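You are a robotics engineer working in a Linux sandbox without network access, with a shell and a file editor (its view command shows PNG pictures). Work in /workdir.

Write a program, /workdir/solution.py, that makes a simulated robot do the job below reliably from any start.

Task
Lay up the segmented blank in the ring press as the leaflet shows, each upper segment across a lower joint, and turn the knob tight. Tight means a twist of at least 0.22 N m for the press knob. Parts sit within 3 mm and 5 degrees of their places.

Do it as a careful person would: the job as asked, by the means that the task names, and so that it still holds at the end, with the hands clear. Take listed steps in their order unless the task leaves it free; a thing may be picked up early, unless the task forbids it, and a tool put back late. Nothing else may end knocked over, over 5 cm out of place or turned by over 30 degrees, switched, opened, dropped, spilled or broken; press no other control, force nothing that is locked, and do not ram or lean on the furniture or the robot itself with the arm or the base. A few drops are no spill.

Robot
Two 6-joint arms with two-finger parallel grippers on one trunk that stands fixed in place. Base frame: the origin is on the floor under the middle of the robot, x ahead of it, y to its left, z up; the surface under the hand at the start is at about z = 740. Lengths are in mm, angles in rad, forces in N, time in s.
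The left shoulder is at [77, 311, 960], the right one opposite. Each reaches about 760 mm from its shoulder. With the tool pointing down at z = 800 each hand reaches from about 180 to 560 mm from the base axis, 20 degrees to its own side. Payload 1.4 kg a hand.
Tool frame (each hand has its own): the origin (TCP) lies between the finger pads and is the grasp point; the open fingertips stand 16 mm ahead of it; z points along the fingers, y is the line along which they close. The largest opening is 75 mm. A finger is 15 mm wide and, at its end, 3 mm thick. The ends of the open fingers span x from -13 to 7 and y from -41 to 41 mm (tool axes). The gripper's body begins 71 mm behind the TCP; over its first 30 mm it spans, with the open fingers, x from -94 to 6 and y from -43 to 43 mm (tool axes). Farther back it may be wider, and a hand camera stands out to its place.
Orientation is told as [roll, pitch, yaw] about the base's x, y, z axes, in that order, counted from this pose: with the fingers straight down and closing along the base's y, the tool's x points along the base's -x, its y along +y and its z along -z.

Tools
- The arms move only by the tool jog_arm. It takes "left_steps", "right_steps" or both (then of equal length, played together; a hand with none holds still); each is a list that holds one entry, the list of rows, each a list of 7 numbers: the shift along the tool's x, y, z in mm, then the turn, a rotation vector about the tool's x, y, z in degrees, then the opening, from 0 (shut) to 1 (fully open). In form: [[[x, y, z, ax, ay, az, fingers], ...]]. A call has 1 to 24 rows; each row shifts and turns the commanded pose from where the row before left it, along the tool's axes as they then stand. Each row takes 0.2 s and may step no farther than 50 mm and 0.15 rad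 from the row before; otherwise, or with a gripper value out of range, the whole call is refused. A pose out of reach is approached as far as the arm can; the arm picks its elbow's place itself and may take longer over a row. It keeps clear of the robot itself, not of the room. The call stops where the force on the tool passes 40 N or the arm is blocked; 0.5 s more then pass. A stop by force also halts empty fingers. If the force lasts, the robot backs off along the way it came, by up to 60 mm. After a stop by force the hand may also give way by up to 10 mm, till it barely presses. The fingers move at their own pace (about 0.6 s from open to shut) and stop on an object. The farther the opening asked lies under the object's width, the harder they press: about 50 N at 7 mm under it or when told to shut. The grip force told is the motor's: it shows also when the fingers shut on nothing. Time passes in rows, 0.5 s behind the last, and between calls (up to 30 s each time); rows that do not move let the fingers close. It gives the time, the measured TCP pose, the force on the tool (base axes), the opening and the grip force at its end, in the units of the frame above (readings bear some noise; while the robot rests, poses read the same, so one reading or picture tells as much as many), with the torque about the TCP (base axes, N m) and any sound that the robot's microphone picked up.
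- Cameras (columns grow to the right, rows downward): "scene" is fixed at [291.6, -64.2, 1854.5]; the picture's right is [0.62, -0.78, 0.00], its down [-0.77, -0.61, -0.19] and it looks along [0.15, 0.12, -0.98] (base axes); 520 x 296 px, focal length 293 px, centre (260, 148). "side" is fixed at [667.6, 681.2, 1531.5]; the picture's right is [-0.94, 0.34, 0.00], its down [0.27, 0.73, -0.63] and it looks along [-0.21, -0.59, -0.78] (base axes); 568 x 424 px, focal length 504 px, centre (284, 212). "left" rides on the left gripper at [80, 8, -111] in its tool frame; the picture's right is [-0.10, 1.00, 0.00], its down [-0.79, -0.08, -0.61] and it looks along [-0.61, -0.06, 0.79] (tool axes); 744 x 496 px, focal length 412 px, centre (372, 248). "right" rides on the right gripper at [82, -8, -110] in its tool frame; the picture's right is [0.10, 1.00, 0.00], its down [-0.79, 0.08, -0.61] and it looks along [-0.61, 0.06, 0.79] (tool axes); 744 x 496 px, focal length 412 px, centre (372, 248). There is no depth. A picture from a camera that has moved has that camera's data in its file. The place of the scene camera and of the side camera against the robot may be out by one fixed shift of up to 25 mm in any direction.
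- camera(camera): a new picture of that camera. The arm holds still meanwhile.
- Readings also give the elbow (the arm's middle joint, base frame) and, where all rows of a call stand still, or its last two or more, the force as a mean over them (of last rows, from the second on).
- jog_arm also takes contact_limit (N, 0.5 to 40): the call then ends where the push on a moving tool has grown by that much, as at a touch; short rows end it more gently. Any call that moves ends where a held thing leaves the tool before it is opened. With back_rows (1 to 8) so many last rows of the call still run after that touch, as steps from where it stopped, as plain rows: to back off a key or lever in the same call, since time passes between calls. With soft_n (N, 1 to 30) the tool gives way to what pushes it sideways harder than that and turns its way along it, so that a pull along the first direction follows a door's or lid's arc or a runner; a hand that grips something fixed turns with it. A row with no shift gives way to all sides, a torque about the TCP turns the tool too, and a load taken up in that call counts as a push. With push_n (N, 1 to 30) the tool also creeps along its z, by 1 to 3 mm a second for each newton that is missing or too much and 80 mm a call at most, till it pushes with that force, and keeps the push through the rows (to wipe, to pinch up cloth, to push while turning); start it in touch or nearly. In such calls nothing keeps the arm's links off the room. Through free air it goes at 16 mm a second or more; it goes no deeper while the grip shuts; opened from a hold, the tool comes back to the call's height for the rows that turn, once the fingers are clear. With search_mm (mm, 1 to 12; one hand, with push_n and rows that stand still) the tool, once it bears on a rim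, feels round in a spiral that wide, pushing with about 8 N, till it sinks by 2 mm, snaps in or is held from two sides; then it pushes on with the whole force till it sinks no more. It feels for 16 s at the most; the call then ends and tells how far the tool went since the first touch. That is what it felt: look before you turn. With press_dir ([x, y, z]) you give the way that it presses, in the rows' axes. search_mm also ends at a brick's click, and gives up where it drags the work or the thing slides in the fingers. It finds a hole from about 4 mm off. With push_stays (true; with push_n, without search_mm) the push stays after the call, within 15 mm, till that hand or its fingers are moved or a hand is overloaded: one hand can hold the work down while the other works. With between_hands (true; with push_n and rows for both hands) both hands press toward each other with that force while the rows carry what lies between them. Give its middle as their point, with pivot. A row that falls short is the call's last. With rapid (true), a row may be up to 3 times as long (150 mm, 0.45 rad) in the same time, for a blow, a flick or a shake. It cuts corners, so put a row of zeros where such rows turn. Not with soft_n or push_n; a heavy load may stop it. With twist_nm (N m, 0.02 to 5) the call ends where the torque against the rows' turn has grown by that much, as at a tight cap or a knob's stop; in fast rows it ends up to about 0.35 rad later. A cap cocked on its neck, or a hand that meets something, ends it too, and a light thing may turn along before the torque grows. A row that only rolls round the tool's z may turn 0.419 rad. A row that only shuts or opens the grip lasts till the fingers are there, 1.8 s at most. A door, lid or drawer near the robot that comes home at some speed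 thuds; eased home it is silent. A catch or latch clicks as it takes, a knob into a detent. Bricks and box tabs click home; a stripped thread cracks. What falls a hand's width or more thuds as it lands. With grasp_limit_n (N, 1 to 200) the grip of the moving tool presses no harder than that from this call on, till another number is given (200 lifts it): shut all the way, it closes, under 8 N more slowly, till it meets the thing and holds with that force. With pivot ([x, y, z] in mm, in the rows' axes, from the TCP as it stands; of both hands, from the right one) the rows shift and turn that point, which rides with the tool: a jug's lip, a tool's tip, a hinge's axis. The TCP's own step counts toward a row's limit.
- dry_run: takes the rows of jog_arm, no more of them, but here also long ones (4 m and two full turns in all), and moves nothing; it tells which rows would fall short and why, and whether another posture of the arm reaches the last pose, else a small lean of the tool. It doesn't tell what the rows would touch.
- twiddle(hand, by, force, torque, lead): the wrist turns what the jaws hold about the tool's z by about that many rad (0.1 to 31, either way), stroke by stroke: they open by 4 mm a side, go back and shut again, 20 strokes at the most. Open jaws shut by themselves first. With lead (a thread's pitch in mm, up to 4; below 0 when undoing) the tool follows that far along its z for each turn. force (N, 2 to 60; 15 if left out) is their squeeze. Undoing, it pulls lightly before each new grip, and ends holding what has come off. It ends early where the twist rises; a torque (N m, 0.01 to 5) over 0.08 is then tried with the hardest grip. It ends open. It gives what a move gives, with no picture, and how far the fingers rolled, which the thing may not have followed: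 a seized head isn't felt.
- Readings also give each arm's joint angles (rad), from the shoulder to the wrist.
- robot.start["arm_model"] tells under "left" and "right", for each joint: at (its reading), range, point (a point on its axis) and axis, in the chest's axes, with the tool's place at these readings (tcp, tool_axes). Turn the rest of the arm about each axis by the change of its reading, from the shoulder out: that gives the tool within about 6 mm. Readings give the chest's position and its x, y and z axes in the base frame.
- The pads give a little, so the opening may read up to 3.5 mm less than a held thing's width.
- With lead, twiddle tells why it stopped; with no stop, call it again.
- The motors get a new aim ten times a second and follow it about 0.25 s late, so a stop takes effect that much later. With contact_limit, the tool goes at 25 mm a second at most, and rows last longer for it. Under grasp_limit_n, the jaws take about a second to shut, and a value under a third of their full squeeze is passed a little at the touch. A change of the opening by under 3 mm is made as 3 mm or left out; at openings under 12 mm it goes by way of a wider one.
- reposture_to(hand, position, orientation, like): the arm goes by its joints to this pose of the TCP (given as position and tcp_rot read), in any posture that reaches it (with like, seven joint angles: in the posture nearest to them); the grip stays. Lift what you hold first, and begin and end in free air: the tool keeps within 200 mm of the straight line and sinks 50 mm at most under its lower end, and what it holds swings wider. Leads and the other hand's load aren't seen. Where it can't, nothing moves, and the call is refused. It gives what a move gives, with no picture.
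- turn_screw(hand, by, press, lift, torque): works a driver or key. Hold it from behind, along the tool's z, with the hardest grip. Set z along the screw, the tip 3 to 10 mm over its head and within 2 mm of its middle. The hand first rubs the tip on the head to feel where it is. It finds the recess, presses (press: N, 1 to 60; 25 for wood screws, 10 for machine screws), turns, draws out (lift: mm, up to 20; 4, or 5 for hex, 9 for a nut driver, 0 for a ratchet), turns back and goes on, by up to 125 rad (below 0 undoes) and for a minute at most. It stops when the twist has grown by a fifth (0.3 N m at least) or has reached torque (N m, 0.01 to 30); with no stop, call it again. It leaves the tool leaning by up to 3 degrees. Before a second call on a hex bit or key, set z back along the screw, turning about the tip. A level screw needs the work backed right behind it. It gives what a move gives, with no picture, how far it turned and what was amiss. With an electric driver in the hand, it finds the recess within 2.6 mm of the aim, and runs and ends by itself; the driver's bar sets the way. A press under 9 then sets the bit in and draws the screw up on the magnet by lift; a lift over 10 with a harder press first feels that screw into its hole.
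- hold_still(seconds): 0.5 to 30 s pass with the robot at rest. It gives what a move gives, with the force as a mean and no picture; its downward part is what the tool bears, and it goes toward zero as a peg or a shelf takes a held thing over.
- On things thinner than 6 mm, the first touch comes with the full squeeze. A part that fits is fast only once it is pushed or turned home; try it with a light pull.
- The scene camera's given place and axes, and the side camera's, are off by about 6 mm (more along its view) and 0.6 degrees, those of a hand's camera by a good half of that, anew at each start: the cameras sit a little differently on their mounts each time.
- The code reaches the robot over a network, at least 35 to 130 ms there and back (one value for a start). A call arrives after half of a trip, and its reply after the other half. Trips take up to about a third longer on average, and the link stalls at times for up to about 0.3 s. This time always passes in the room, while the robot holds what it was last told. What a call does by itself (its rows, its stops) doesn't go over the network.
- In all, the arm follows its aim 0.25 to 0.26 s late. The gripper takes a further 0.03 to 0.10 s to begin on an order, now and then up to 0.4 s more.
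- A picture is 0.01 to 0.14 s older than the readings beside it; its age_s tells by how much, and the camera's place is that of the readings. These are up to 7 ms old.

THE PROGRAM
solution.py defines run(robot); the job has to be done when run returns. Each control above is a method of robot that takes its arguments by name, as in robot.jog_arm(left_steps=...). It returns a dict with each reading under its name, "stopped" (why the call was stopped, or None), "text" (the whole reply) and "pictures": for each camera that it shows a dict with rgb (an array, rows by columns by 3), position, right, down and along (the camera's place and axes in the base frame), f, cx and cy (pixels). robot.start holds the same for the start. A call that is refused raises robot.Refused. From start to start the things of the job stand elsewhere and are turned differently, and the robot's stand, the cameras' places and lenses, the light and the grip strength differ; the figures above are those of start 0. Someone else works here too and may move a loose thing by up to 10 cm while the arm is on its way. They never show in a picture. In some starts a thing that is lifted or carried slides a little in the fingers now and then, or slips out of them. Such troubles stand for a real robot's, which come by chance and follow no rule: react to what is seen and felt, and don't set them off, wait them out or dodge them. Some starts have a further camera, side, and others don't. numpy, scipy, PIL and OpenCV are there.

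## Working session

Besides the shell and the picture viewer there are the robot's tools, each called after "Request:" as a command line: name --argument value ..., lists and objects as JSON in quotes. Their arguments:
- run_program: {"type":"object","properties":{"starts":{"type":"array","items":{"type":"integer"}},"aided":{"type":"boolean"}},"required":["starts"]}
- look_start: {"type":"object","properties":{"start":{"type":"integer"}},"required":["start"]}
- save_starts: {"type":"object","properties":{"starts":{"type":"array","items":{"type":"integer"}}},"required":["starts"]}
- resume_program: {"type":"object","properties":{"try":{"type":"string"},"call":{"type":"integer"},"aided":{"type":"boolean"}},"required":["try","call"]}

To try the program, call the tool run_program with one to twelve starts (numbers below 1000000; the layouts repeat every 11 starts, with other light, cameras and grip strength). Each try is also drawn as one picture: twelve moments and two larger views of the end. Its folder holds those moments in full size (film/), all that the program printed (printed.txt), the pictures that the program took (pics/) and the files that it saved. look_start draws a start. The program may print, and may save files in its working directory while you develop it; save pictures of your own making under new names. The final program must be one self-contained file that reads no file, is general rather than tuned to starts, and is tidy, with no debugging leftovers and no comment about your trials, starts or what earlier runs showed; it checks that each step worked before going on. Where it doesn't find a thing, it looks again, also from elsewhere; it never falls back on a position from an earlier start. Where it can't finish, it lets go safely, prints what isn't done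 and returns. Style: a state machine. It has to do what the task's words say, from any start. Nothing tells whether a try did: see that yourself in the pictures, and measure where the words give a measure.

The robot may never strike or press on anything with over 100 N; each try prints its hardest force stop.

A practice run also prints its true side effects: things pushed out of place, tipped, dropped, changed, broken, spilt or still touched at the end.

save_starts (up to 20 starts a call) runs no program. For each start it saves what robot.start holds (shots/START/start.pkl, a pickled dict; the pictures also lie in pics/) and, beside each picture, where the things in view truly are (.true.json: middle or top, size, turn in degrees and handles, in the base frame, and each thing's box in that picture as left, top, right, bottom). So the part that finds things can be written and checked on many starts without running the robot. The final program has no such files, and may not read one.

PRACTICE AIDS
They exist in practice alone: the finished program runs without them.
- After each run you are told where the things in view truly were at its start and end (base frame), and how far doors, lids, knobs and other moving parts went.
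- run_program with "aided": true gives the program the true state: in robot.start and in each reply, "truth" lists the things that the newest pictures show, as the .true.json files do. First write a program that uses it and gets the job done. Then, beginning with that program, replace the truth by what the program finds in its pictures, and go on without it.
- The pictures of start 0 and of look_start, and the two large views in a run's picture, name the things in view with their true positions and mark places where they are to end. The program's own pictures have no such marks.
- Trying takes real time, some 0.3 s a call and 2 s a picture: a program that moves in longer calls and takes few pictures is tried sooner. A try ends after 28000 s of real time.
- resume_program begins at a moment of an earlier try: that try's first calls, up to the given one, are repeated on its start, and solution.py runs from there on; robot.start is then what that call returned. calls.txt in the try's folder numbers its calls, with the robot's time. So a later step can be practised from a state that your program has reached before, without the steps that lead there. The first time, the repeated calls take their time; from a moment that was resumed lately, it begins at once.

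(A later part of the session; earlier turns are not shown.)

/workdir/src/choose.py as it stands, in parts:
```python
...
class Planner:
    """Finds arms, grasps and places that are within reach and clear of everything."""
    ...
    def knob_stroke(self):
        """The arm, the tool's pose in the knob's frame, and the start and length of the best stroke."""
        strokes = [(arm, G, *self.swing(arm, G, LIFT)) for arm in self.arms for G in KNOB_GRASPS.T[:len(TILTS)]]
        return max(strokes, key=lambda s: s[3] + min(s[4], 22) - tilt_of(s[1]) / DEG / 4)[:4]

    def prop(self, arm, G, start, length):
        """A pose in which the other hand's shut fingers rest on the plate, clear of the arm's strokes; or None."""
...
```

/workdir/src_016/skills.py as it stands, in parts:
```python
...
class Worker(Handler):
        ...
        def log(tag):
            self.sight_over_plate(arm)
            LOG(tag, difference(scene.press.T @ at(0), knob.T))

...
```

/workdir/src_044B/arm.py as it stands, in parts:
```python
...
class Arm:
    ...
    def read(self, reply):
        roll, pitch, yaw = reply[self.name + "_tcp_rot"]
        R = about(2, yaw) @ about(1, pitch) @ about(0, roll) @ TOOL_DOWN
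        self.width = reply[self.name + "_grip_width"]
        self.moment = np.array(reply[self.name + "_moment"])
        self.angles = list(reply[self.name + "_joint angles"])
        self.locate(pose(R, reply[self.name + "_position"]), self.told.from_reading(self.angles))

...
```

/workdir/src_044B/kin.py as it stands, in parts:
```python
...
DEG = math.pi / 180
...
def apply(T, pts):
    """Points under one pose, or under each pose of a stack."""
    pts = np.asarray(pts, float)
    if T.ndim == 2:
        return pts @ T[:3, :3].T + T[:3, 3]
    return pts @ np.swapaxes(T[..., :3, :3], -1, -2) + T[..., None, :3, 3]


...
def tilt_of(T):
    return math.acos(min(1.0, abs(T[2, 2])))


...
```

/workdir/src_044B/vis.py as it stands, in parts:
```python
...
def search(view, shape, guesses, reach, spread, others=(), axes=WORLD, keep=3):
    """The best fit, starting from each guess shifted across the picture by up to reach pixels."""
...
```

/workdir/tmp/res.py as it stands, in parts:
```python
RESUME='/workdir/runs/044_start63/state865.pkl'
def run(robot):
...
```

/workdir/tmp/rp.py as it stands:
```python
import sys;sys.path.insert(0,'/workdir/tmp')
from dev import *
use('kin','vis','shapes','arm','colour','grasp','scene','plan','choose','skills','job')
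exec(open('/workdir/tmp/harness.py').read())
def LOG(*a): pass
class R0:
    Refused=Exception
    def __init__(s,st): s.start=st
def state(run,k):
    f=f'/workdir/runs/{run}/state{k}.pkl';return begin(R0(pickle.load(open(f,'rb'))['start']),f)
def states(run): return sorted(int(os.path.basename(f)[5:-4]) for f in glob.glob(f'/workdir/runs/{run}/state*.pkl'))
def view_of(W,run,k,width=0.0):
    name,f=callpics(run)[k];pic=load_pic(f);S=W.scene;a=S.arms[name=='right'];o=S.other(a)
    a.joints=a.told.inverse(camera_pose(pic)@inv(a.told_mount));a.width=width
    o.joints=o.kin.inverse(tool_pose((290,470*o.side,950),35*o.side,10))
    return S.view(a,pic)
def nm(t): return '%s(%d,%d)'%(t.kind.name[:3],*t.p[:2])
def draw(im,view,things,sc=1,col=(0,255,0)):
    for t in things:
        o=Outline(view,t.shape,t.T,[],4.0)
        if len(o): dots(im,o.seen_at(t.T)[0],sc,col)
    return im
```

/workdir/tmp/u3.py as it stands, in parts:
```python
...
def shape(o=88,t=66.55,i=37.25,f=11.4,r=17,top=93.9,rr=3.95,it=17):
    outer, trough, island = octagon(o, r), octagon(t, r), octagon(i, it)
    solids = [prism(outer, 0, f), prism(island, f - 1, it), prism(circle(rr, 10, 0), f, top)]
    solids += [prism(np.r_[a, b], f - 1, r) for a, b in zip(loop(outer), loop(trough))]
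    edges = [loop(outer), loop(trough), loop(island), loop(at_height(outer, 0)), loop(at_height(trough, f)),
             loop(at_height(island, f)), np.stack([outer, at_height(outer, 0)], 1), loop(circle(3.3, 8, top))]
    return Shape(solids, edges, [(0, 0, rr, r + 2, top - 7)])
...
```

View /workdir/tmp/m.png

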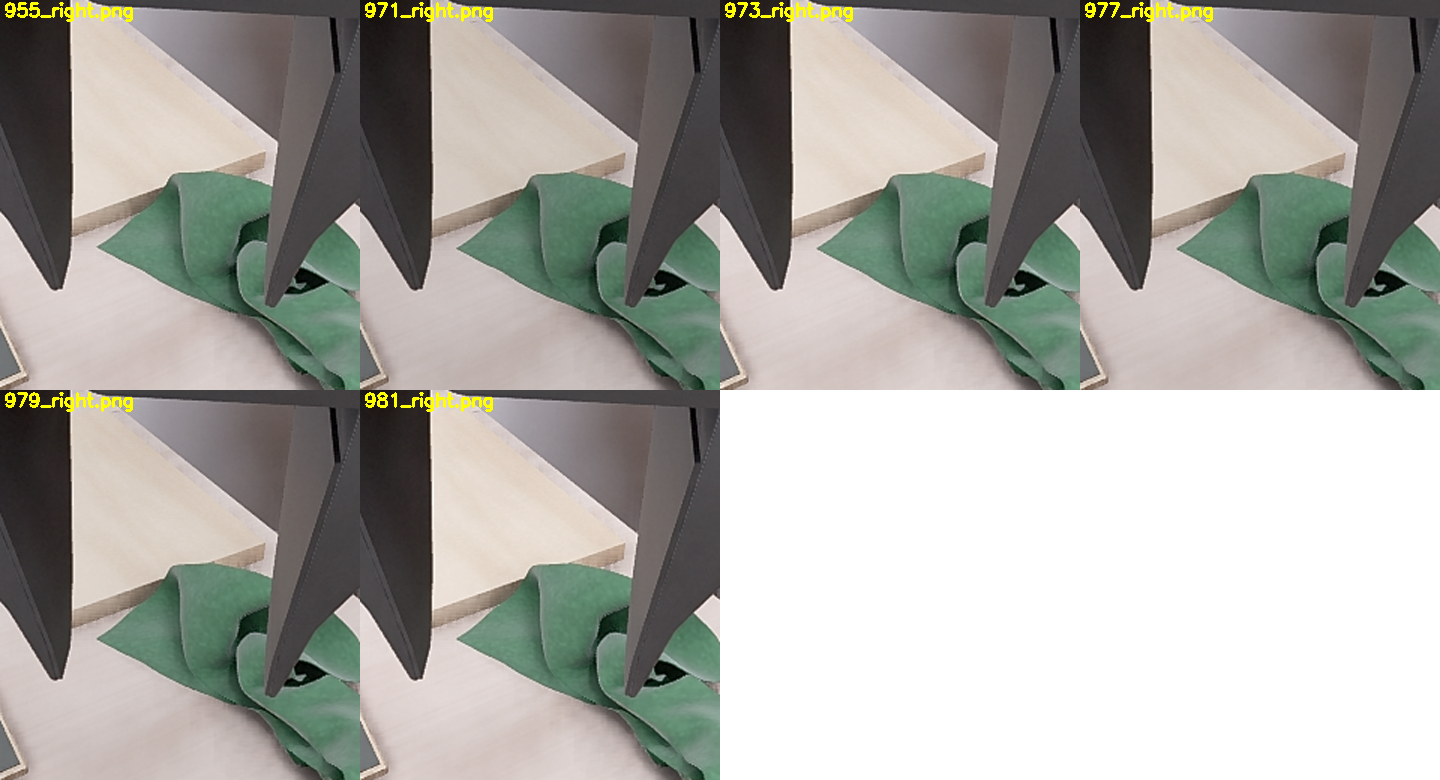

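```bash
cd /workdir && grep "press q" runs/044_start63/log.txt | tail -15 | head -2; python3 - <<'E'
import sys;sys.path.insert(0,'/workdir/tmp')
from rp import *
print(state('044_start63',865).scene.press.p, state('044_start63',889).scene.press.p, state('044_start63',906).scene.press.p)
ims=[]
for k in (951,956,968,974):
    f='/workdir/runs/045_start63/pics/%d_left.png'%k
    im=cv2.imread(f)[::-1,::-1][190:430,252:492]; im=(255*(im/255.)**0.7).astype(np.uint8); im=cv2.resize(im,None,fx=1.5,fy=1.5,interpolation=cv2.INTER_CUBIC);cv2.putText(im,os.path.basename(f),(4,16),0,.6,(0,255,255),2);ims.append(im)
f=cv2.imread('/workdir/runs/045_start63/film.png'); print(f.shape)
ims=[np.hstack(ims),cv2.resize(f[600:],(1440,int((f.shape[0]-600)*1440/f.shape[1])))]
cv2.imwrite('/workdir/tmp/m.png',np.vstack(ims))
E
```

```text
[862 1494s] press q0.90 s0.40 d[-0.2  0.4 -0.1 -0.  -0.1 -0. ]
[865 1498s] press q0.90 s0.31 d[ 0.2 -4.1  1.6 -0.   0.1  0. ]
[502.9 -70.6 749.7] [500.9 -68.6 750.3] [502.1 -70.7 749.8]
(1000, 1280, 3)
```

View /workdir/tmp/m.png

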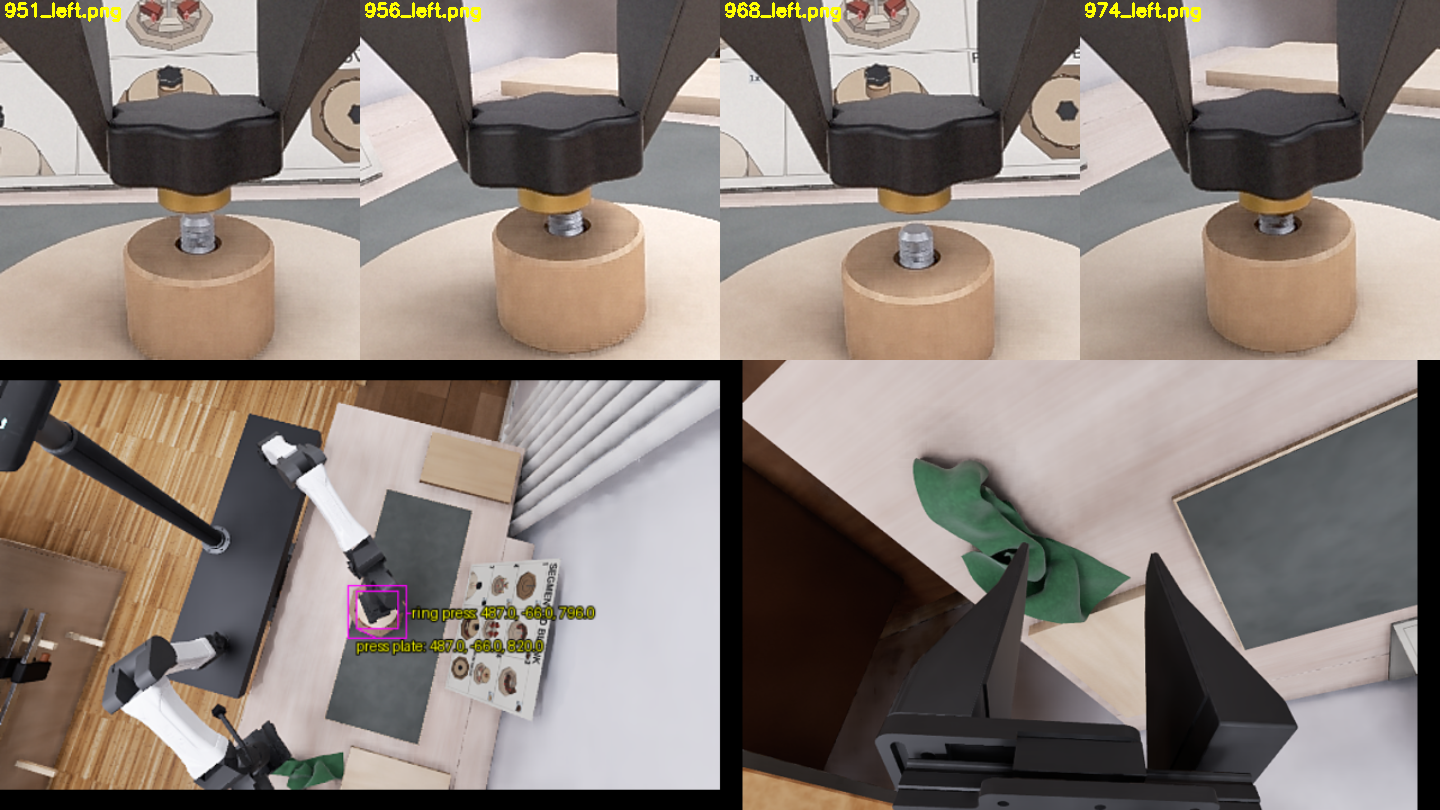

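```bash
cd /workdir/tmp && cat > end044.txt <<'E'
53;494 45 -89;m 511 -3 -159;m 472 93 23;m 541 66 -66;m 444 26 112;p 540 26 -112;p 512 94 -21;p 471 -3 157;p 444 65 67
54;502 70 -89;m 454 49 114;m 549 92 -67;m 522 23 -157;m 479 119 24;p 453 89 69;p 519 119 -21;p 551 51 -113
55;489 19 -100;m 476 69 14;m 539 28 -75;m 436 8 103;m 498 -34 -170;p 516 63 -32;p 532 -13 -124;p 458 -24 148
56;497 -37 -90;m 517 -85 -157;m 449 -57 113;m 476 11 22;m 547 -18 -68;p 546 -58 -113;p 448 -17 67;p 476 -86 158
57;493 102 -91;m 512 55 -158;m 444 82 112;m 540 122 -68;m 472 151 22;p 512 151 -24;p 444 122 67;p 473 55 157
58;513 89 -106;m 521 35 -173;m 461 83 98;m 566 93 -82;m 509 141 6;p 555 55 -127;p 482 45 142;p 473 123 51
59;485 103 -90;m 533 123 -67;m 436 84 113;m 504 54 -157;m 466 153 23;p 506 152 -22;p 438 124 68;p 533 83 -111;p 464 54 158
60;512 -47 -91;m 532 -96 -159;m 492 1 23;m 560 -27 -66;m 464 -68 113;p 560 -67 -112;p 492 -96 158;p 462 -28 68
62;500 -49 -92;m 518 -96 -160;m 547 -28 -70;m 479 1 22;m 450 -67 111;p 520 1 -24;p 547 -69 -114;p 478 -96 154
63;494 -73 -89;m 515 -122 -157;m 541 -50 -66;m 470 -26 26;m 446 -96 114;p 512 -23 -20;p 543 -91 -110;p 475 -123 158;p 444 -57 69
74;489 -78 -90;m 538 -59 -67;m 509 -126 -157;m 469 -29 22;m 442 -99 111;p 538 -98 -113;p 511 -30 -22;p 469 -128 156
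E
cat tol.py; python3 tol.py end044.txt; for n in 53 54 55 56 57 58 59 60 62; do grep -E "TIGHT|again" ../runs/044_start$n/log.txt | tr '\n' ' ' | cut -c1-150; echo; done
```

```text
import numpy as np,sys
def check(name,press,parts):
    """press (x,y,turn); parts: (kind,x,y,turn)"""
    out=[];px,py,pt=press;yaw=pt+90
    for k,x,y,t in parts:
        a=np.degrees(np.arctan2(y-py,x-px))-yaw;base={'w':0,'m':22.5,'p':67.5}[k];step=45 if k=='w' else 90
        s=base+np.round((a-base)/step)*step;u=np.radians(s+yaw);r=np.array([np.cos(u),np.sin(u)]);d=np.array([x-px,y-py])-52*r
        dt=(t-(s+yaw-90)+90)%180-90
        out.append((np.linalg.norm(d),k,s%360,d@r,d@[r[1],-r[0]],dt))
    w=[o for o in out if o[1]=='w'];u=sorted([o for o in out if o[1]!='w'],reverse=True)
    print(name,'lower max %.1f/%.1f'%(max(o[0] for o in w),max(abs(o[5]) for o in w)),'| upper yaw max %.1f mean %.1f out %.1f along %.1f |'%(max(abs(o[5]) for o in u),np.mean([o[5] for o in u]),np.mean([o[3] for o in u]),np.mean([o[4] for o in u])),*['%s%d %.1f(o%.1f a%.1f)'%(o[1],o[2],o[0],o[3],o[4]) for o in u[:3]])
def parse(txt):
    for line in txt.strip().split('\n'):
        n,*r=line.split(';');P=[float(x) for x in r[0].split()];check(n,P,[(p.split()[0],*map(float,p.split()[1:])) for p in r[1:]])
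if __name__=='__main__': parse(open(sys.argv[1]).read())
[817 1337s] again 0.11 37.10 [820 1345s] TIGHT 2048.09 

[210 394s] state look_again [896 1474s] again 6.83 36.40 [899 1481s] TIGHT 2008.05 

[828 1441s] again 17.67 37.40 [844 1471s] again 0.72 37.10 [847 1479s] TIGHT 2141.66 

[902 1514s] again 0.34 37.40 [905 1522s] TIGHT 2029.35 

[324 586s] state look_again [345 630s] state look_again [889 1511s] again 3.55 36.30 [892 1519s] TIGHT 2014.61 

[359 675s] state look_again [397 741s] state look_again [964 1615s] again 15.41 36.10 [972 1628s] again 0.28 37.50 [975 1636s] TIGHT 2033.66 

[886 1544s] again 2.52 36.40 [889 1551s] TIGHT 2009.30 

[393 726s] state look_again [950 1637s] again 17.24 36.10 [958 1652s] again 0.24 37.20 [961 1660s] TIGHT 2021.95 

[258 455s] state look_again [907 1439s] again 17.10 36.70 [916 1456s] again 0.30 36.30 [919 1464s] TIGHT 2020.66 
Traceback (most recent call last):
  File "/workdir/tmp/tol.py", line 15, in <module>
    if __name__=='__main__': parse(open(sys.argv[1]).read())
                             ~~~~~^^^^^^^^^^^^^^^^^^^^^^^^^^
  File "/workdir/tmp/tol.py", line 14, in parse
    n,*r=line.split(';');P=[float(x) for x in r[0].split()];check(n,P,[(p.split()[0],*map(float,p.split()[1:])) for p in r[1:]])
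                                                            ~~~~~^^^^^^^^^^^^^^^^^^^^^^^^^^^^^^^^^^^^^^^^^^^^^^^^^^^^^^^^^^^^^^^
  File "/workdir/tmp/tol.py", line 11, in check
    print(name,'lower max %.1f/%.1f'%(max(o[0] for o in w),max(abs(o[5]) for o in w)),'| upper yaw max %.1f mean %.1f out %.1f along %.1f |'%(max(abs(o[5]) for o in u),np.mean([o[5] for o in u]),np.mean([o[3] for o in u]),np.mean([o[4] for o in u])),*['%s%d %.1f(o%.1f a%.1f)'%(o[1],o[2],o[0],o[3],o[4]) for o in u[:3]])
                                      ~~~^^^^^^^^^^^^^^^^^
ValueError: max() iterable argument is empty
```

```bash
cd /workdir/tmp && sed -i "s/max(o\[0\] for o in w),max(abs(o\[5\]) for o in w)/max([0]+[o[0] for o in w]),max([0]+[abs(o[5]) for o in w])/" tol.py && python3 tol.py end044.txt | sed 's/lower max 0.0.0.0 | //'; python3 tol.py end033.txt | cut -d'|' -f2-; cat tol3.py; for n in 53 55 58; do echo $n; grep "insp" ../runs/044_start$n/log.txt | grep -v state | tail -8 | cut -c1-80; done
```

```text
53 upper yaw max 2.5 mean -0.9 out 0.2 along 1.0 | p247 4.0(o1.1 a3.8) m292 3.7(o-1.2 a3.5) m202 2.9(o1.4 a2.5)
54 upper yaw max 1.5 mean -0.1 out 0.3 along -0.8 | m112 2.6(o2.1 a-1.6) p67 2.1(o-0.2 a-2.1) m22 1.4(o-0.1 a-1.4)
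55 upper yaw max 2.5 mean 0.2 out 0.6 along 1.4 | p337 4.1(o1.5 a3.9) p247 3.2(o0.9 a3.0) m292 3.2(o1.7 a2.7)
56 upper yaw max 0.5 mean -0.1 out 0.8 along 0.2 | m22 2.2(o1.5 a1.6) p337 1.5(o1.3 a0.6) p247 1.5(o1.3 a0.6)
57 upper yaw max 0.5 mean 0.4 out 0.1 along -1.1 | p67 2.2(o0.5 a-2.1) m112 2.0(o1.3 a-1.6) m22 1.7(o-0.9 a-1.4)
58 upper yaw max 1.5 mean 0.6 out 1.2 along 0.2 | p247 3.6(o1.7 a-3.1) m292 3.1(o2.6 a-1.8) m22 2.3(o1.1 a2.0)
59 upper yaw max 1.5 mean 0.6 out 0.6 along 0.8 | m112 2.2(o1.5 a1.6) p157 1.5(o-0.5 a1.4) p247 1.5(o1.3 a0.6)
60 upper yaw max 2.5 mean 1.4 out 0.5 along -1.3 | p157 2.9(o1.4 a-2.5) m202 2.0(o0.4 a-1.9) p247 1.5(o0.9 a-1.2)
62 upper yaw max 1.5 mean 0.1 out 0.3 along -1.2 | m22 3.3(o-0.6 a-3.2) p67 3.1(o1.8 a-2.5) m112 3.1(o2.2 a-2.2)
63 upper yaw max 2.5 mean 0.8 out 0.8 along -1.8 | p157 3.5(o0.4 a-3.4) m112 3.3(o0.7 a-3.3) m22 2.4(o0.3 a-2.4)
74 upper yaw max 1.5 mean -0.4 out 0.6 along 0.1 | p67 2.1(o0.8 a2.0) p247 2.0(o1.8 a-0.7) m202 1.5(o-0.5 a-1.4)
 upper yaw max 1.5 mean -1.2 out 0.7 along 0.7 | p67 3.1(o1.1 a2.9) m22 3.0(o2.8 a1.0) m112 1.9(o-0.8 a1.7)
 upper yaw max 2.5 mean -1.4 out 0.7 along 1.2 | p157 2.3(o-0.2 a2.3) p337 2.3(o1.7 a1.6) m292 2.2(o1.5 a1.6)
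 upper yaw max 3.5 mean -1.4 out 0.7 along 0.8 | m22 2.7(o1.1 a2.5) p67 2.3(o-0.2 a2.3) p337 2.3(o1.7 a1.6)
 upper yaw max 1.5 mean 0.2 out 0.4 along -0.6 | m112 2.0(o1.3 a-1.6) p157 1.5(o0.9 a-1.2) m202 1.1(o0.9 a-0.6)
 upper yaw max 2.5 mean -1.2 out 0.8 along 1.1 | p247 2.5(o1.6 a1.9) m202 1.8(o0.8 a1.6) p337 1.5(o0.3 a1.4)
 upper yaw max 1.5 mean -1.0 out 0.7 along 0.7 | m202 2.6(o1.7 a1.9) m112 1.5(o1.5 a-0.3) p247 1.5(o0.3 a1.4)
 upper yaw max 2.5 mean -1.0 out 1.0 along 0.5 | p67 2.3(o0.3 a2.3) p337 2.0(o1.8 a0.9) p157 1.9(o1.8 a-0.5)
 upper yaw max 1.5 mean 0.4 out 0.9 along -0.3 | p67 2.3(o2.1 a-1.0) m112 2.2(o2.1 a-0.6) p157 2.2(o1.8 a1.2)
 upper yaw max 3.5 mean -1.1 out 0.7 along 0.9 | p337 2.9(o0.3 a2.9) m292 2.7(o2.2 a1.6) p247 2.2(o1.8 a1.2)
 upper yaw max 2.5 mean -0.5 out 1.0 along -0.7 | m22 2.8(o1.3 a-2.5) p67 2.7(o2.2 a-1.6) p337 2.7(o-0.4 a-2.6)
import numpy as np,sys,re
np.set_printoptions(precision=1,suppress=True,linewidth=200)
run=sys.argv[1];ang={9:22.5,10:112.5,11:202.5,12:292.5,13:67.5,14:157.5,15:247.5,16:337.5,**{i+1:45*i for i in range(8)}}
R=[]
for line in open(sys.argv[2]).read().strip().split('\n'):
    n,*r=line.split(';');px,py,pt=map(float,r[0].split());yaw=pt+90
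    L=open(f'runs/{run}_start{n}/log.txt').read().split('\n');I={};lay={}
    for l in L:
        m=re.search(r'insp (\d+) \[([^\]]*)\]',l)
        if m: I[int(m[1])]=np.array(m[2].split(),float)
        m=re.search(r'LAID \w+ (\d+) \[([^\]]*)\]',l)
        if m: lay[int(m[1])]=np.array(m[2].split(),float)
    rows=[]
    for p in r[1:]:
        k,x,y,t=p.split();x,y,t=float(x),float(y),float(t);a=np.degrees(np.arctan2(y-py,x-px))-yaw;base={'w':0,'m':22.5,'p':67.5}[k];step=45 if k=='w' else 90
        s=(base+np.round((a-base)/step)*step)%360;i=[j for j in ang if ang[j]==s][0];u=np.radians(s+yaw);rad=np.array([np.cos(u),np.sin(u)]);al=np.array([rad[1],-rad[0]]);d=np.array([x-px,y-py])-52*rad
        rows.append((i,rad,al,np.array([d@al,d@rad,(t-(s+yaw-90)+90)%180-90]),I[i][[0,1,5]]))
    def rigid(rows,j):
        A=np.concatenate([[[*r[2],1,0],[*r[1],0,1]] for r in rows]);b=np.concatenate([r[j][:2] for r in rows]);x=np.linalg.lstsq(A,b,rcond=None)[0];return x,(b-A@x).reshape(-1,2).std(0)
    lo=[r for r in rows if r[0]<9];up=[r for r in rows if r[0]>8]
    arm=[l for l in L if 'STROKES' in l][-1].split()[3][0]
    pl=[l for l in L if 'LAID plate' in l][-1].split('plate')[1][:12];kn=[l for l in L if ' STROKE [' in l]
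    print(n,arm,'LOW true',*rigid(lo,3),'insp',*rigid(lo,4),'| UP true',*rigid(up,3),'insp',*rigid(up,4),pl,kn[0].split('STROKE')[1][:14],kn[-1].split('STROKE')[1][:15])
53
[660 1016s] insp 9 [-0.8  0.6  0.1  0.1  0.   0.8] True
[660 1016s] insp 11 [-0.2  0.1 -0.3 -0.1 -0.1  0.1] True
[660 1016s] insp 16 [-1.6 -0.2  0.2  0.  -0.   0.7] True
[660 1016s] insp 14 [-1.3  1.4 -0.1  0.  -0.1 -0.1] True
[660 1016s] insp 15 [-0.7  0.8 -0.3 -0.1  0.   0. ] True
[660 1016s] insp 13 [-1.6  0.5  0.   0.  -0.1  0.7] True
[660 1016s] insp 12 [ 0.2  0.4 -0.2 -0.   0.  -0.1] True
[660 1016s] insp 10 [-0.4  0.8 -0.2 -0.1  0.1  0.7] True
55
[652 1090s] insp 13 [-1.4  0.7 -0.1 -0.1 -0.   1.2] True
[652 1090s] insp 11 [-0.5  1.2 -0.3  0.1 -0.   1.5] True
[652 1090s] insp 12 [-0.9  0.7 -0.1  0.1 -0.  -0.9] True
[652 1090s] insp 14 [-1.6  0.4 -0.2  0.1 -0.   1.3] True
[652 1090s] insp 15 [ 0.6  0.2 -0.2  0.1 -0.1  1.4] True
[652 1090s] insp 16 [ 0.1  1.6  0.4  0.1  0.  -0.7] True
[652 1090s] insp 9 [ 0.9 -0.7 -0.1 -0.   0.1  2.5] True
[652 1090s] insp 10 [-0.4  0.5 -0.2 -0.1  0.   0.7] True
58
[792 1278s] insp 16 [-1.1  0.3  0.1  0.  -0.   0.7] True
[792 1278s] insp 11 [ 1.4  0.7 -0.2 -0.   0.   0.4] True
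[792 1278s] insp 10 [ 0.8  0.8 -0.3  0.   0.1  0.3] True
[792 1278s] insp 9 [-0.3  0.2 -0.1  0.   0.   0.3] True
[792 1278s] insp 14 [ 0.4  0.6 -0.2  0.  -0.   0.5] True
[792 1278s] insp 13 [-0.1 -0.3 -0.2 -0.  -0.  -0.4] True
[792 1278s] insp 12 [ 0.2  1.1 -0.2 -0.1 -0.  -0.1] True
[792 1278s] insp 15 [-1.3  1.5 -0.2 -0.   0.  -0.4] True
```

```bash
cd /workdir; python3 tmp/tol3.py 044 tmp/end044.txt 2>&1 | tail -3 | cut -c1-100; sed -n '/state tighten/,$p' runs/044_start53/log.txt | grep -E "STEADY|STROKE|TWIST|again" | cut -c1-120
```

```text
  File "/workdir/tmp/tol3.py", line 19, in rigid
    A=np.concatenate([[[*r[2],1,0],[*r[1],0,1]] for r in rows]);b=np.concatenate([r[j][:2] for r in 
ValueError: need at least one array to concatenate
[716 1102s] STROKES left 33 25 120
[724 1123s] STEADY [-2.1 -0.6 -4.1] [2.9, 1.6, 9.4]
[733 1138s] STROKE [  0.7   0.8   5.3   0.1  -0.1 -32.1] 3 182 [ 0.1  1.4 -2.1] [499.4  46. ] 8.30
[739 1150s] STROKE [   1.     0.8    4.8    0.2    0.  -153. ] 2 304 [0.3 1.  0.1] [498.2  44.3] 8.10
[744 1161s] STROKE [ 1.   0.7  4.4 -0.1 -0.1 87.5] 2 427 [ 0.4 -0.6  0.9] [497.6  43.9] 8.80
[749 1172s] STROKE [  1.2   0.8   4.    0.1  -0.1 -34.8] 0 547 [ 0.8  0.2 -1. ] [498.2  44.6] 9.20
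[754 1183s] STROKE [   1.4    0.8    3.5    0.2    0.  -152.1] 3 670 [-0.6  1.2 -0.4] [498.   44.5] 8.60
[759 1195s] STROKE [ 1.3  0.6  3.1 -0.  -0.1 83.9] -1 789 [ 0.2 -0.   0.2] [497.8  44.6] 9.40
[764 1206s] STROKE [  0.8   0.5   2.9   0.1  -0.1 -31.6] 3 912 [ 0.1  0.5 -0.6] [497.8  44.6] 9.00
[769 1217s] STROKE [   1.1    0.6    2.4    0.2    0.  -153.7] 1 1034 [-0.1  0.9 -0.6] [497.8  44.4] 9.20
[774 1228s] STROKE [ 1.6  0.7  1.8 -0.1 -0.1 86.2] 1 1155 [-0.3  0.1 -0.3] [498.  45.] 8.90
[779 1239s] STROKE [  1.4   0.6   1.5   0.1  -0.1 -33.3] 2 1277 [ 0.4 -0.3 -1. ] [498.2  45. ] 9.90
[784 1250s] STROKE [   1.5    0.6    1.     0.2    0.  -153.5] 1 1398 [-0.  -0.4 -1.6] [498.4  45.6] 9.30
[789 1262s] STROKE [ 1.5  0.6  0.6 -0.1 -0.1 87.2] 2 1521 [-0.3 -0.2 -0.5] [497.8  44.7] 9.60
[794 1274s] STROKE [  1.6   0.7   0.2   0.1  -0.1 -33.8] 1 1642 [-1.1  0.5 -0.7] [497.8  44.6] 9.10
[800 1290s] STROKE [   1.1    0.4   -0.1    0.2    0.  -152.2] 3 1765 [ 0.6 -1.8 -1. ] [497.9  44.8] 8.90
[806 1307s] STROKE [ 1.5  0.6 -0.6 -0.  -0.1 84.5] -1 1884 [-0.4 -0.5 -0.1] [497.8  44.7] 9.20
[812 1324s] STROKE [  1.1   0.4  -0.7   0.1  -0.1 -33. ] 2 2006 [ 0.2 -0.3  0. ] [498.2  45.1] 9.00
[816 1336s] TWIST the left arm stopped: stopped in row 9 (left hand): the torque grew by the amount asked; the commanded
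[817 1337s] TWIST the left arm stopped: stopped in row 4 (left hand): the torque grew by the amount asked; the commanded
[817 1337s] again 0.11 37.10
[818 1339s] STROKE [   0.8    0.5   -0.7    0.2    0.  -152.5] 3 2048 [ 1.6  1.6 -0.8] [498.4  44.7] 0.20
```

```bash
cd /workdir/tmp && cat > tol4.py <<'E'
from rp import *
ang={9:22.5,10:112.5,11:202.5,12:292.5,13:67.5,14:157.5,15:247.5,16:337.5}
for run,fn in (('033','end033.txt'),('044','end044.txt')):
  for line in open(fn).read().strip().split('\n'):
    n,*r=line.split(';');px,py,pt=map(float,r[0].split());yaw=pt+90;R=f'{run}_start{n}'
    L=open(f'../runs/{R}/log.txt').read().split('\n');I={}
    for l in L:
        m=re.search(r'insp (\d+) \[([^\]]*)\]',l)
        if m: I[int(m[1])]=np.array(m[2].split(),float)
    rows=[]
    for p in r[1:]:
        k,x,y,t=p.split();x,y,t=float(x),float(y),float(t)
        if k=='w': continue
        a=np.degrees(np.arctan2(y-py,x-px))-yaw;base={'m':22.5,'p':67.5}[k]
        s=(base+np.round((a-base)/90)*90)%360;i=[j for j in ang if ang[j]==s][0];u=np.radians(s+yaw);rad=np.array([np.cos(u),np.sin(u)]);al=np.array([rad[1],-rad[0]]);d=np.array([x-px,y-py])-52*rad
        rows.append((s,rad,al,np.array([d@al,d@rad])-I[i][:2]))
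    rows.sort(key=lambda r:r[0])
    A=np.concatenate([[[*r[2],1],[*r[1],0]] for r in rows]);b=np.concatenate([r[3] for r in rows]);x=np.linalg.lstsq(A,b,rcond=None)[0]
    k=int([l for l in L if 'state tighten' in l][0][1:].split()[0]);W=state(R,k);P=Planner(W.scene);arm,G,st,ln=P.knob_stroke();pr=P.prop(arm,G,st,ln)
    tip=apply(pr,(0,0,16))-W.scene.press.p
    kn=[np.array(re.findall(r'\[([^\]]*)\]',l)[1].split(),float)[:2] for l in L if ' STROKE [' in l]; pp=[np.array(re.findall(r'\[([^\]]*)\]',l)[3].split(),float) for l in L if ' STROKE [' in l]
    print(n,arm.name[0],'tilt%d'%round(tilt_of(G)/DEG),'finger@%4d z'%round(math.degrees(math.atan2(tip[1],tip[0]))),pr[:2,2].round(1),'shift',x[:2].round(1),'cw %.1f res %.1f'%(x[2],(b-A@x).std()),'along',np.array([r[3][0] for r in rows]).round(1),'press',(pp[-1]-pp[0]).round(1) if pp else '')
E
python3 tol4.py
```

```text
35 l tilt20 finger@-105 z [0.4 0.7] shift [ 1.2 -0.1] cw 1.0 res 0.9 along [ 1.7  4.2  1.9 -0.4  1.2 -0.4  0.8 -0.8] press [-1.4 -2.1]
36 l tilt20 finger@-107 z [0.4 0.7] shift [ 0.5 -0.5] cw 1.1 res 0.5 along [1.1 1.3 0.3 0.4 0.5 2.1 1.1] press [-1.5 -3.5]
37 l tilt27 finger@-107 z [0.1 0.8] shift [ 0.4 -1.2] cw 1.2 res 0.6 along [ 2.3  3.3  0.5 -0.1 -0.8  1.6  2.6] press [ 0.1 -0.9]
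38 r tilt39 finger@  53 z [ 0.2 -0.7] shift [-0.3  0.3] cw -0.9 res 0.5 along [-0.8 -1.3 -0.9 -1.5 -0.  -0.3 -1.2] press [ 0.2 -0.3]
39 l tilt33 finger@ -42 z [0.2 0.8] shift [-0.2 -0.9] cw 0.7 res 0.4 along [ 2.   1.3  0.1 -0.1  0.1  1.3  1.1] press [-0.5 -0.3]
40 r tilt33 finger@  55 z [ 0.2 -0.8] shift [-0.2  0.2] cw 0.6 res 0.4 along [ 0.4 -0.5 -0.2  0.9  1.   1.1  0.5  1.1] press [-1.3  0.2]
42 l tilt33 finger@-126 z [0.2 0.8] shift [ 0.1 -1. ] cw 0.8 res 0.5 along [ 1.6  1.6  0.6  0.5 -0.2 -1.   0.5  2.6] press [-5.8  1. ]
43 l tilt33 finger@ -54 z [0.1 0.7] shift [-0.1  0.9] cw 0.1 res 0.6 along [-0.5  0.8 -0.5  2.   0.7  0.2 -0.  -1.7] press [0.4 0.8]
44 l tilt33 finger@-107 z [0.2 0.8] shift [ 0.  -1.4] cw 0.4 res 0.7 along [ 1.2  0.5 -0.7  0.5 -1.6 -1.   1.   3.2] press [-0.5 -1.5]
45 r tilt27 finger@ 107 z [ 0.2 -0.8] shift [-0.3  1.3] cw 0.3 res 0.4 along [-1.2 -0.3  0.7  1.4  1.5  1.3 -0.3 -0.8] press [ 1.4 -2.4]
53 l tilt33 finger@ -85 z [0.2 0.8] shift [-1.8  0.3] cw 1.8 res 0.6 along [ 0.3  0.4 -0.6  1.6  2.7  4.5  3.3  2.4] press [-1.  -1.3]
54 l tilt33 finger@ -54 z [0.1 0.7] shift [-0.9  0.6] cw 0.2 res 0.4 along [-0.8 -0.8 -0.9 -0.2  1.3  1.5  0. ] press [-1.2 -1.6]
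55 l tilt33 finger@ -86 z [0.2 0.8] shift [-1.4 -0.8] cw 1.4 res 0.7 along [ 1.1  0.5 -1.5  1.2  2.4  3.6  3.8] press [ 1.4 -2.4]
56 r tilt33 finger@  75 z [ 0.2 -0.8] shift [-0.  -0.5] cw 0.5 res 0.6 along [ 0.9  0.1 -0.5 -0.4  1.9  0.4  1. ] press [-0.1 -1.8]
57 l tilt20 finger@-106 z [0.4 0.7] shift [-0.8  0.7] cw -0.6 res 0.5 along [-1.3 -2.1 -0.6  0.3  0.1 -0.5  0.5] press [-0.3 -1.6]
58 l tilt27 finger@-106 z [0.1 0.8] shift [ 1.1 -1.2] cw 0.4 res 0.7 along [ 2.3  1.1  1.3 -1.5 -1.8 -2.   1.6] press [0.1 2. ]
59 l tilt20 finger@-107 z [0.4 0.7] shift [-0.1 -0.2] cw 0.8 res 0.3 along [0.4 1.  0.2 1.  0.3 0.6 1.2 1.3] press [-1.1 -2.8]
60 r tilt33 finger@  76 z [ 0.2 -0.8] shift [-0.1 -0.8] cw -0.4 res 0.4 along [ 0.1 -1.2 -0.8 -1.5 -0.4 -0.3  1. ] press [ 0.5 -2.4]
62 r tilt33 finger@  75 z [ 0.2 -0.8] shift [-1.4  1.1] cw -0.1 res 0.6 along [-2.2 -1.2 -2.   1.4  2.   0.3  0.6] press [-0.1 -0.8]
63 r tilt33 finger@  55 z [ 0.1 -0.8] shift [-1.  -0.4] cw -1.1 res 0.6 along [-2.1 -2.1 -2.3 -2.9 -0.8  0.7  0.5  0.3] press 
74 r tilt27 finger@ 127 z [ 0.1 -0.8] shift [ 0.3 -0. ] cw 0.5 res 0.4 along [ 0.9  0.5  1.  -0.   0.6 -0.1  0.7] press 
```

```bash
cd /workdir && ls -d runs/02[2-9]* runs/030* | tr '\n' ' '; for r in runs/02[5-9]_* runs/030_*; do echo "== $r"; wc -l < $r/calls.txt; head -c 2600 $r/printed.txt | cut -c1-170; done
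```

```text
runs/022_start26 runs/022_start27 runs/022_start30 runs/022_start31 runs/022_start33 runs/022_start34 runs/023_start28 runs/024_start28 runs/025_start28 runs/026_start28 runs/027_start28 runs/028_start28 runs/029_start28 runs/030_start28 == runs/025_start28
872
Not done: the work took too many steps. Not laid: nothing. The knob is not known to be tight.
== runs/026_start28
831
Not done: the work took too many steps. Not laid: nothing. The knob is not known to be tight.
== runs/027_start28
778
Traceback (most recent call last):
  File "solution.py", line 2653, in run
    W.move(o, o.kin.inverse(lifted(T, 40)), 0.0); o.regain(); o.line(lifted(T, 4), 8); o.land(T[2, 3] - 4, 3); LOG('SNAP touch', (o.T - T)[:3, 3])
    ~~~~~~^^^^^^^^^^^^^^^^^^^^^^^^^^^^^^^^^^^^^^
  File "solution.py", line 1652, in move
    arm.follow(self.room(arm).way(q, max(arm.width, opening or 0.0), load), opening=opening, corners=True)
               ~~~~~~~~~~~~~~~~~~^^^^^^^^^^^^^^^^^^^^^^^^^^^^^^^^^^^^^^^^^
  File "solution.py", line 1348, in way
    raise Trouble(f"no free way for the {self.arm.name} arm")
<run_path>.Trouble: no free way for the right arm
== runs/028_start28
787
Traceback (most recent call last):
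  File "solution.py", line 2657, in run
    a.grip(37.0); REC.hold_still(seconds=15); a.grip(52)
    ~~~~~~^^^^^^
  File "solution.py", line 672, in grip
    self.play([self.q] * 3, opening)
    ~~~~~~~~~^^^^^^^^^^^^^^^^^^^^^^^
  File "solution.py", line 659, in play
    raise Stopped(f"the {self.name} arm stopped: {reply['stopped']}")
<run_path>.Stopped: the left arm stopped: stopped in row 3 (left hand): the held thing left the tool; the commanded pose is now the measured one
== runs/029_start28
811
Not done: the work took too many steps. Not laid: nothing. The knob is not known to be tight.
== runs/030_start28
834
```

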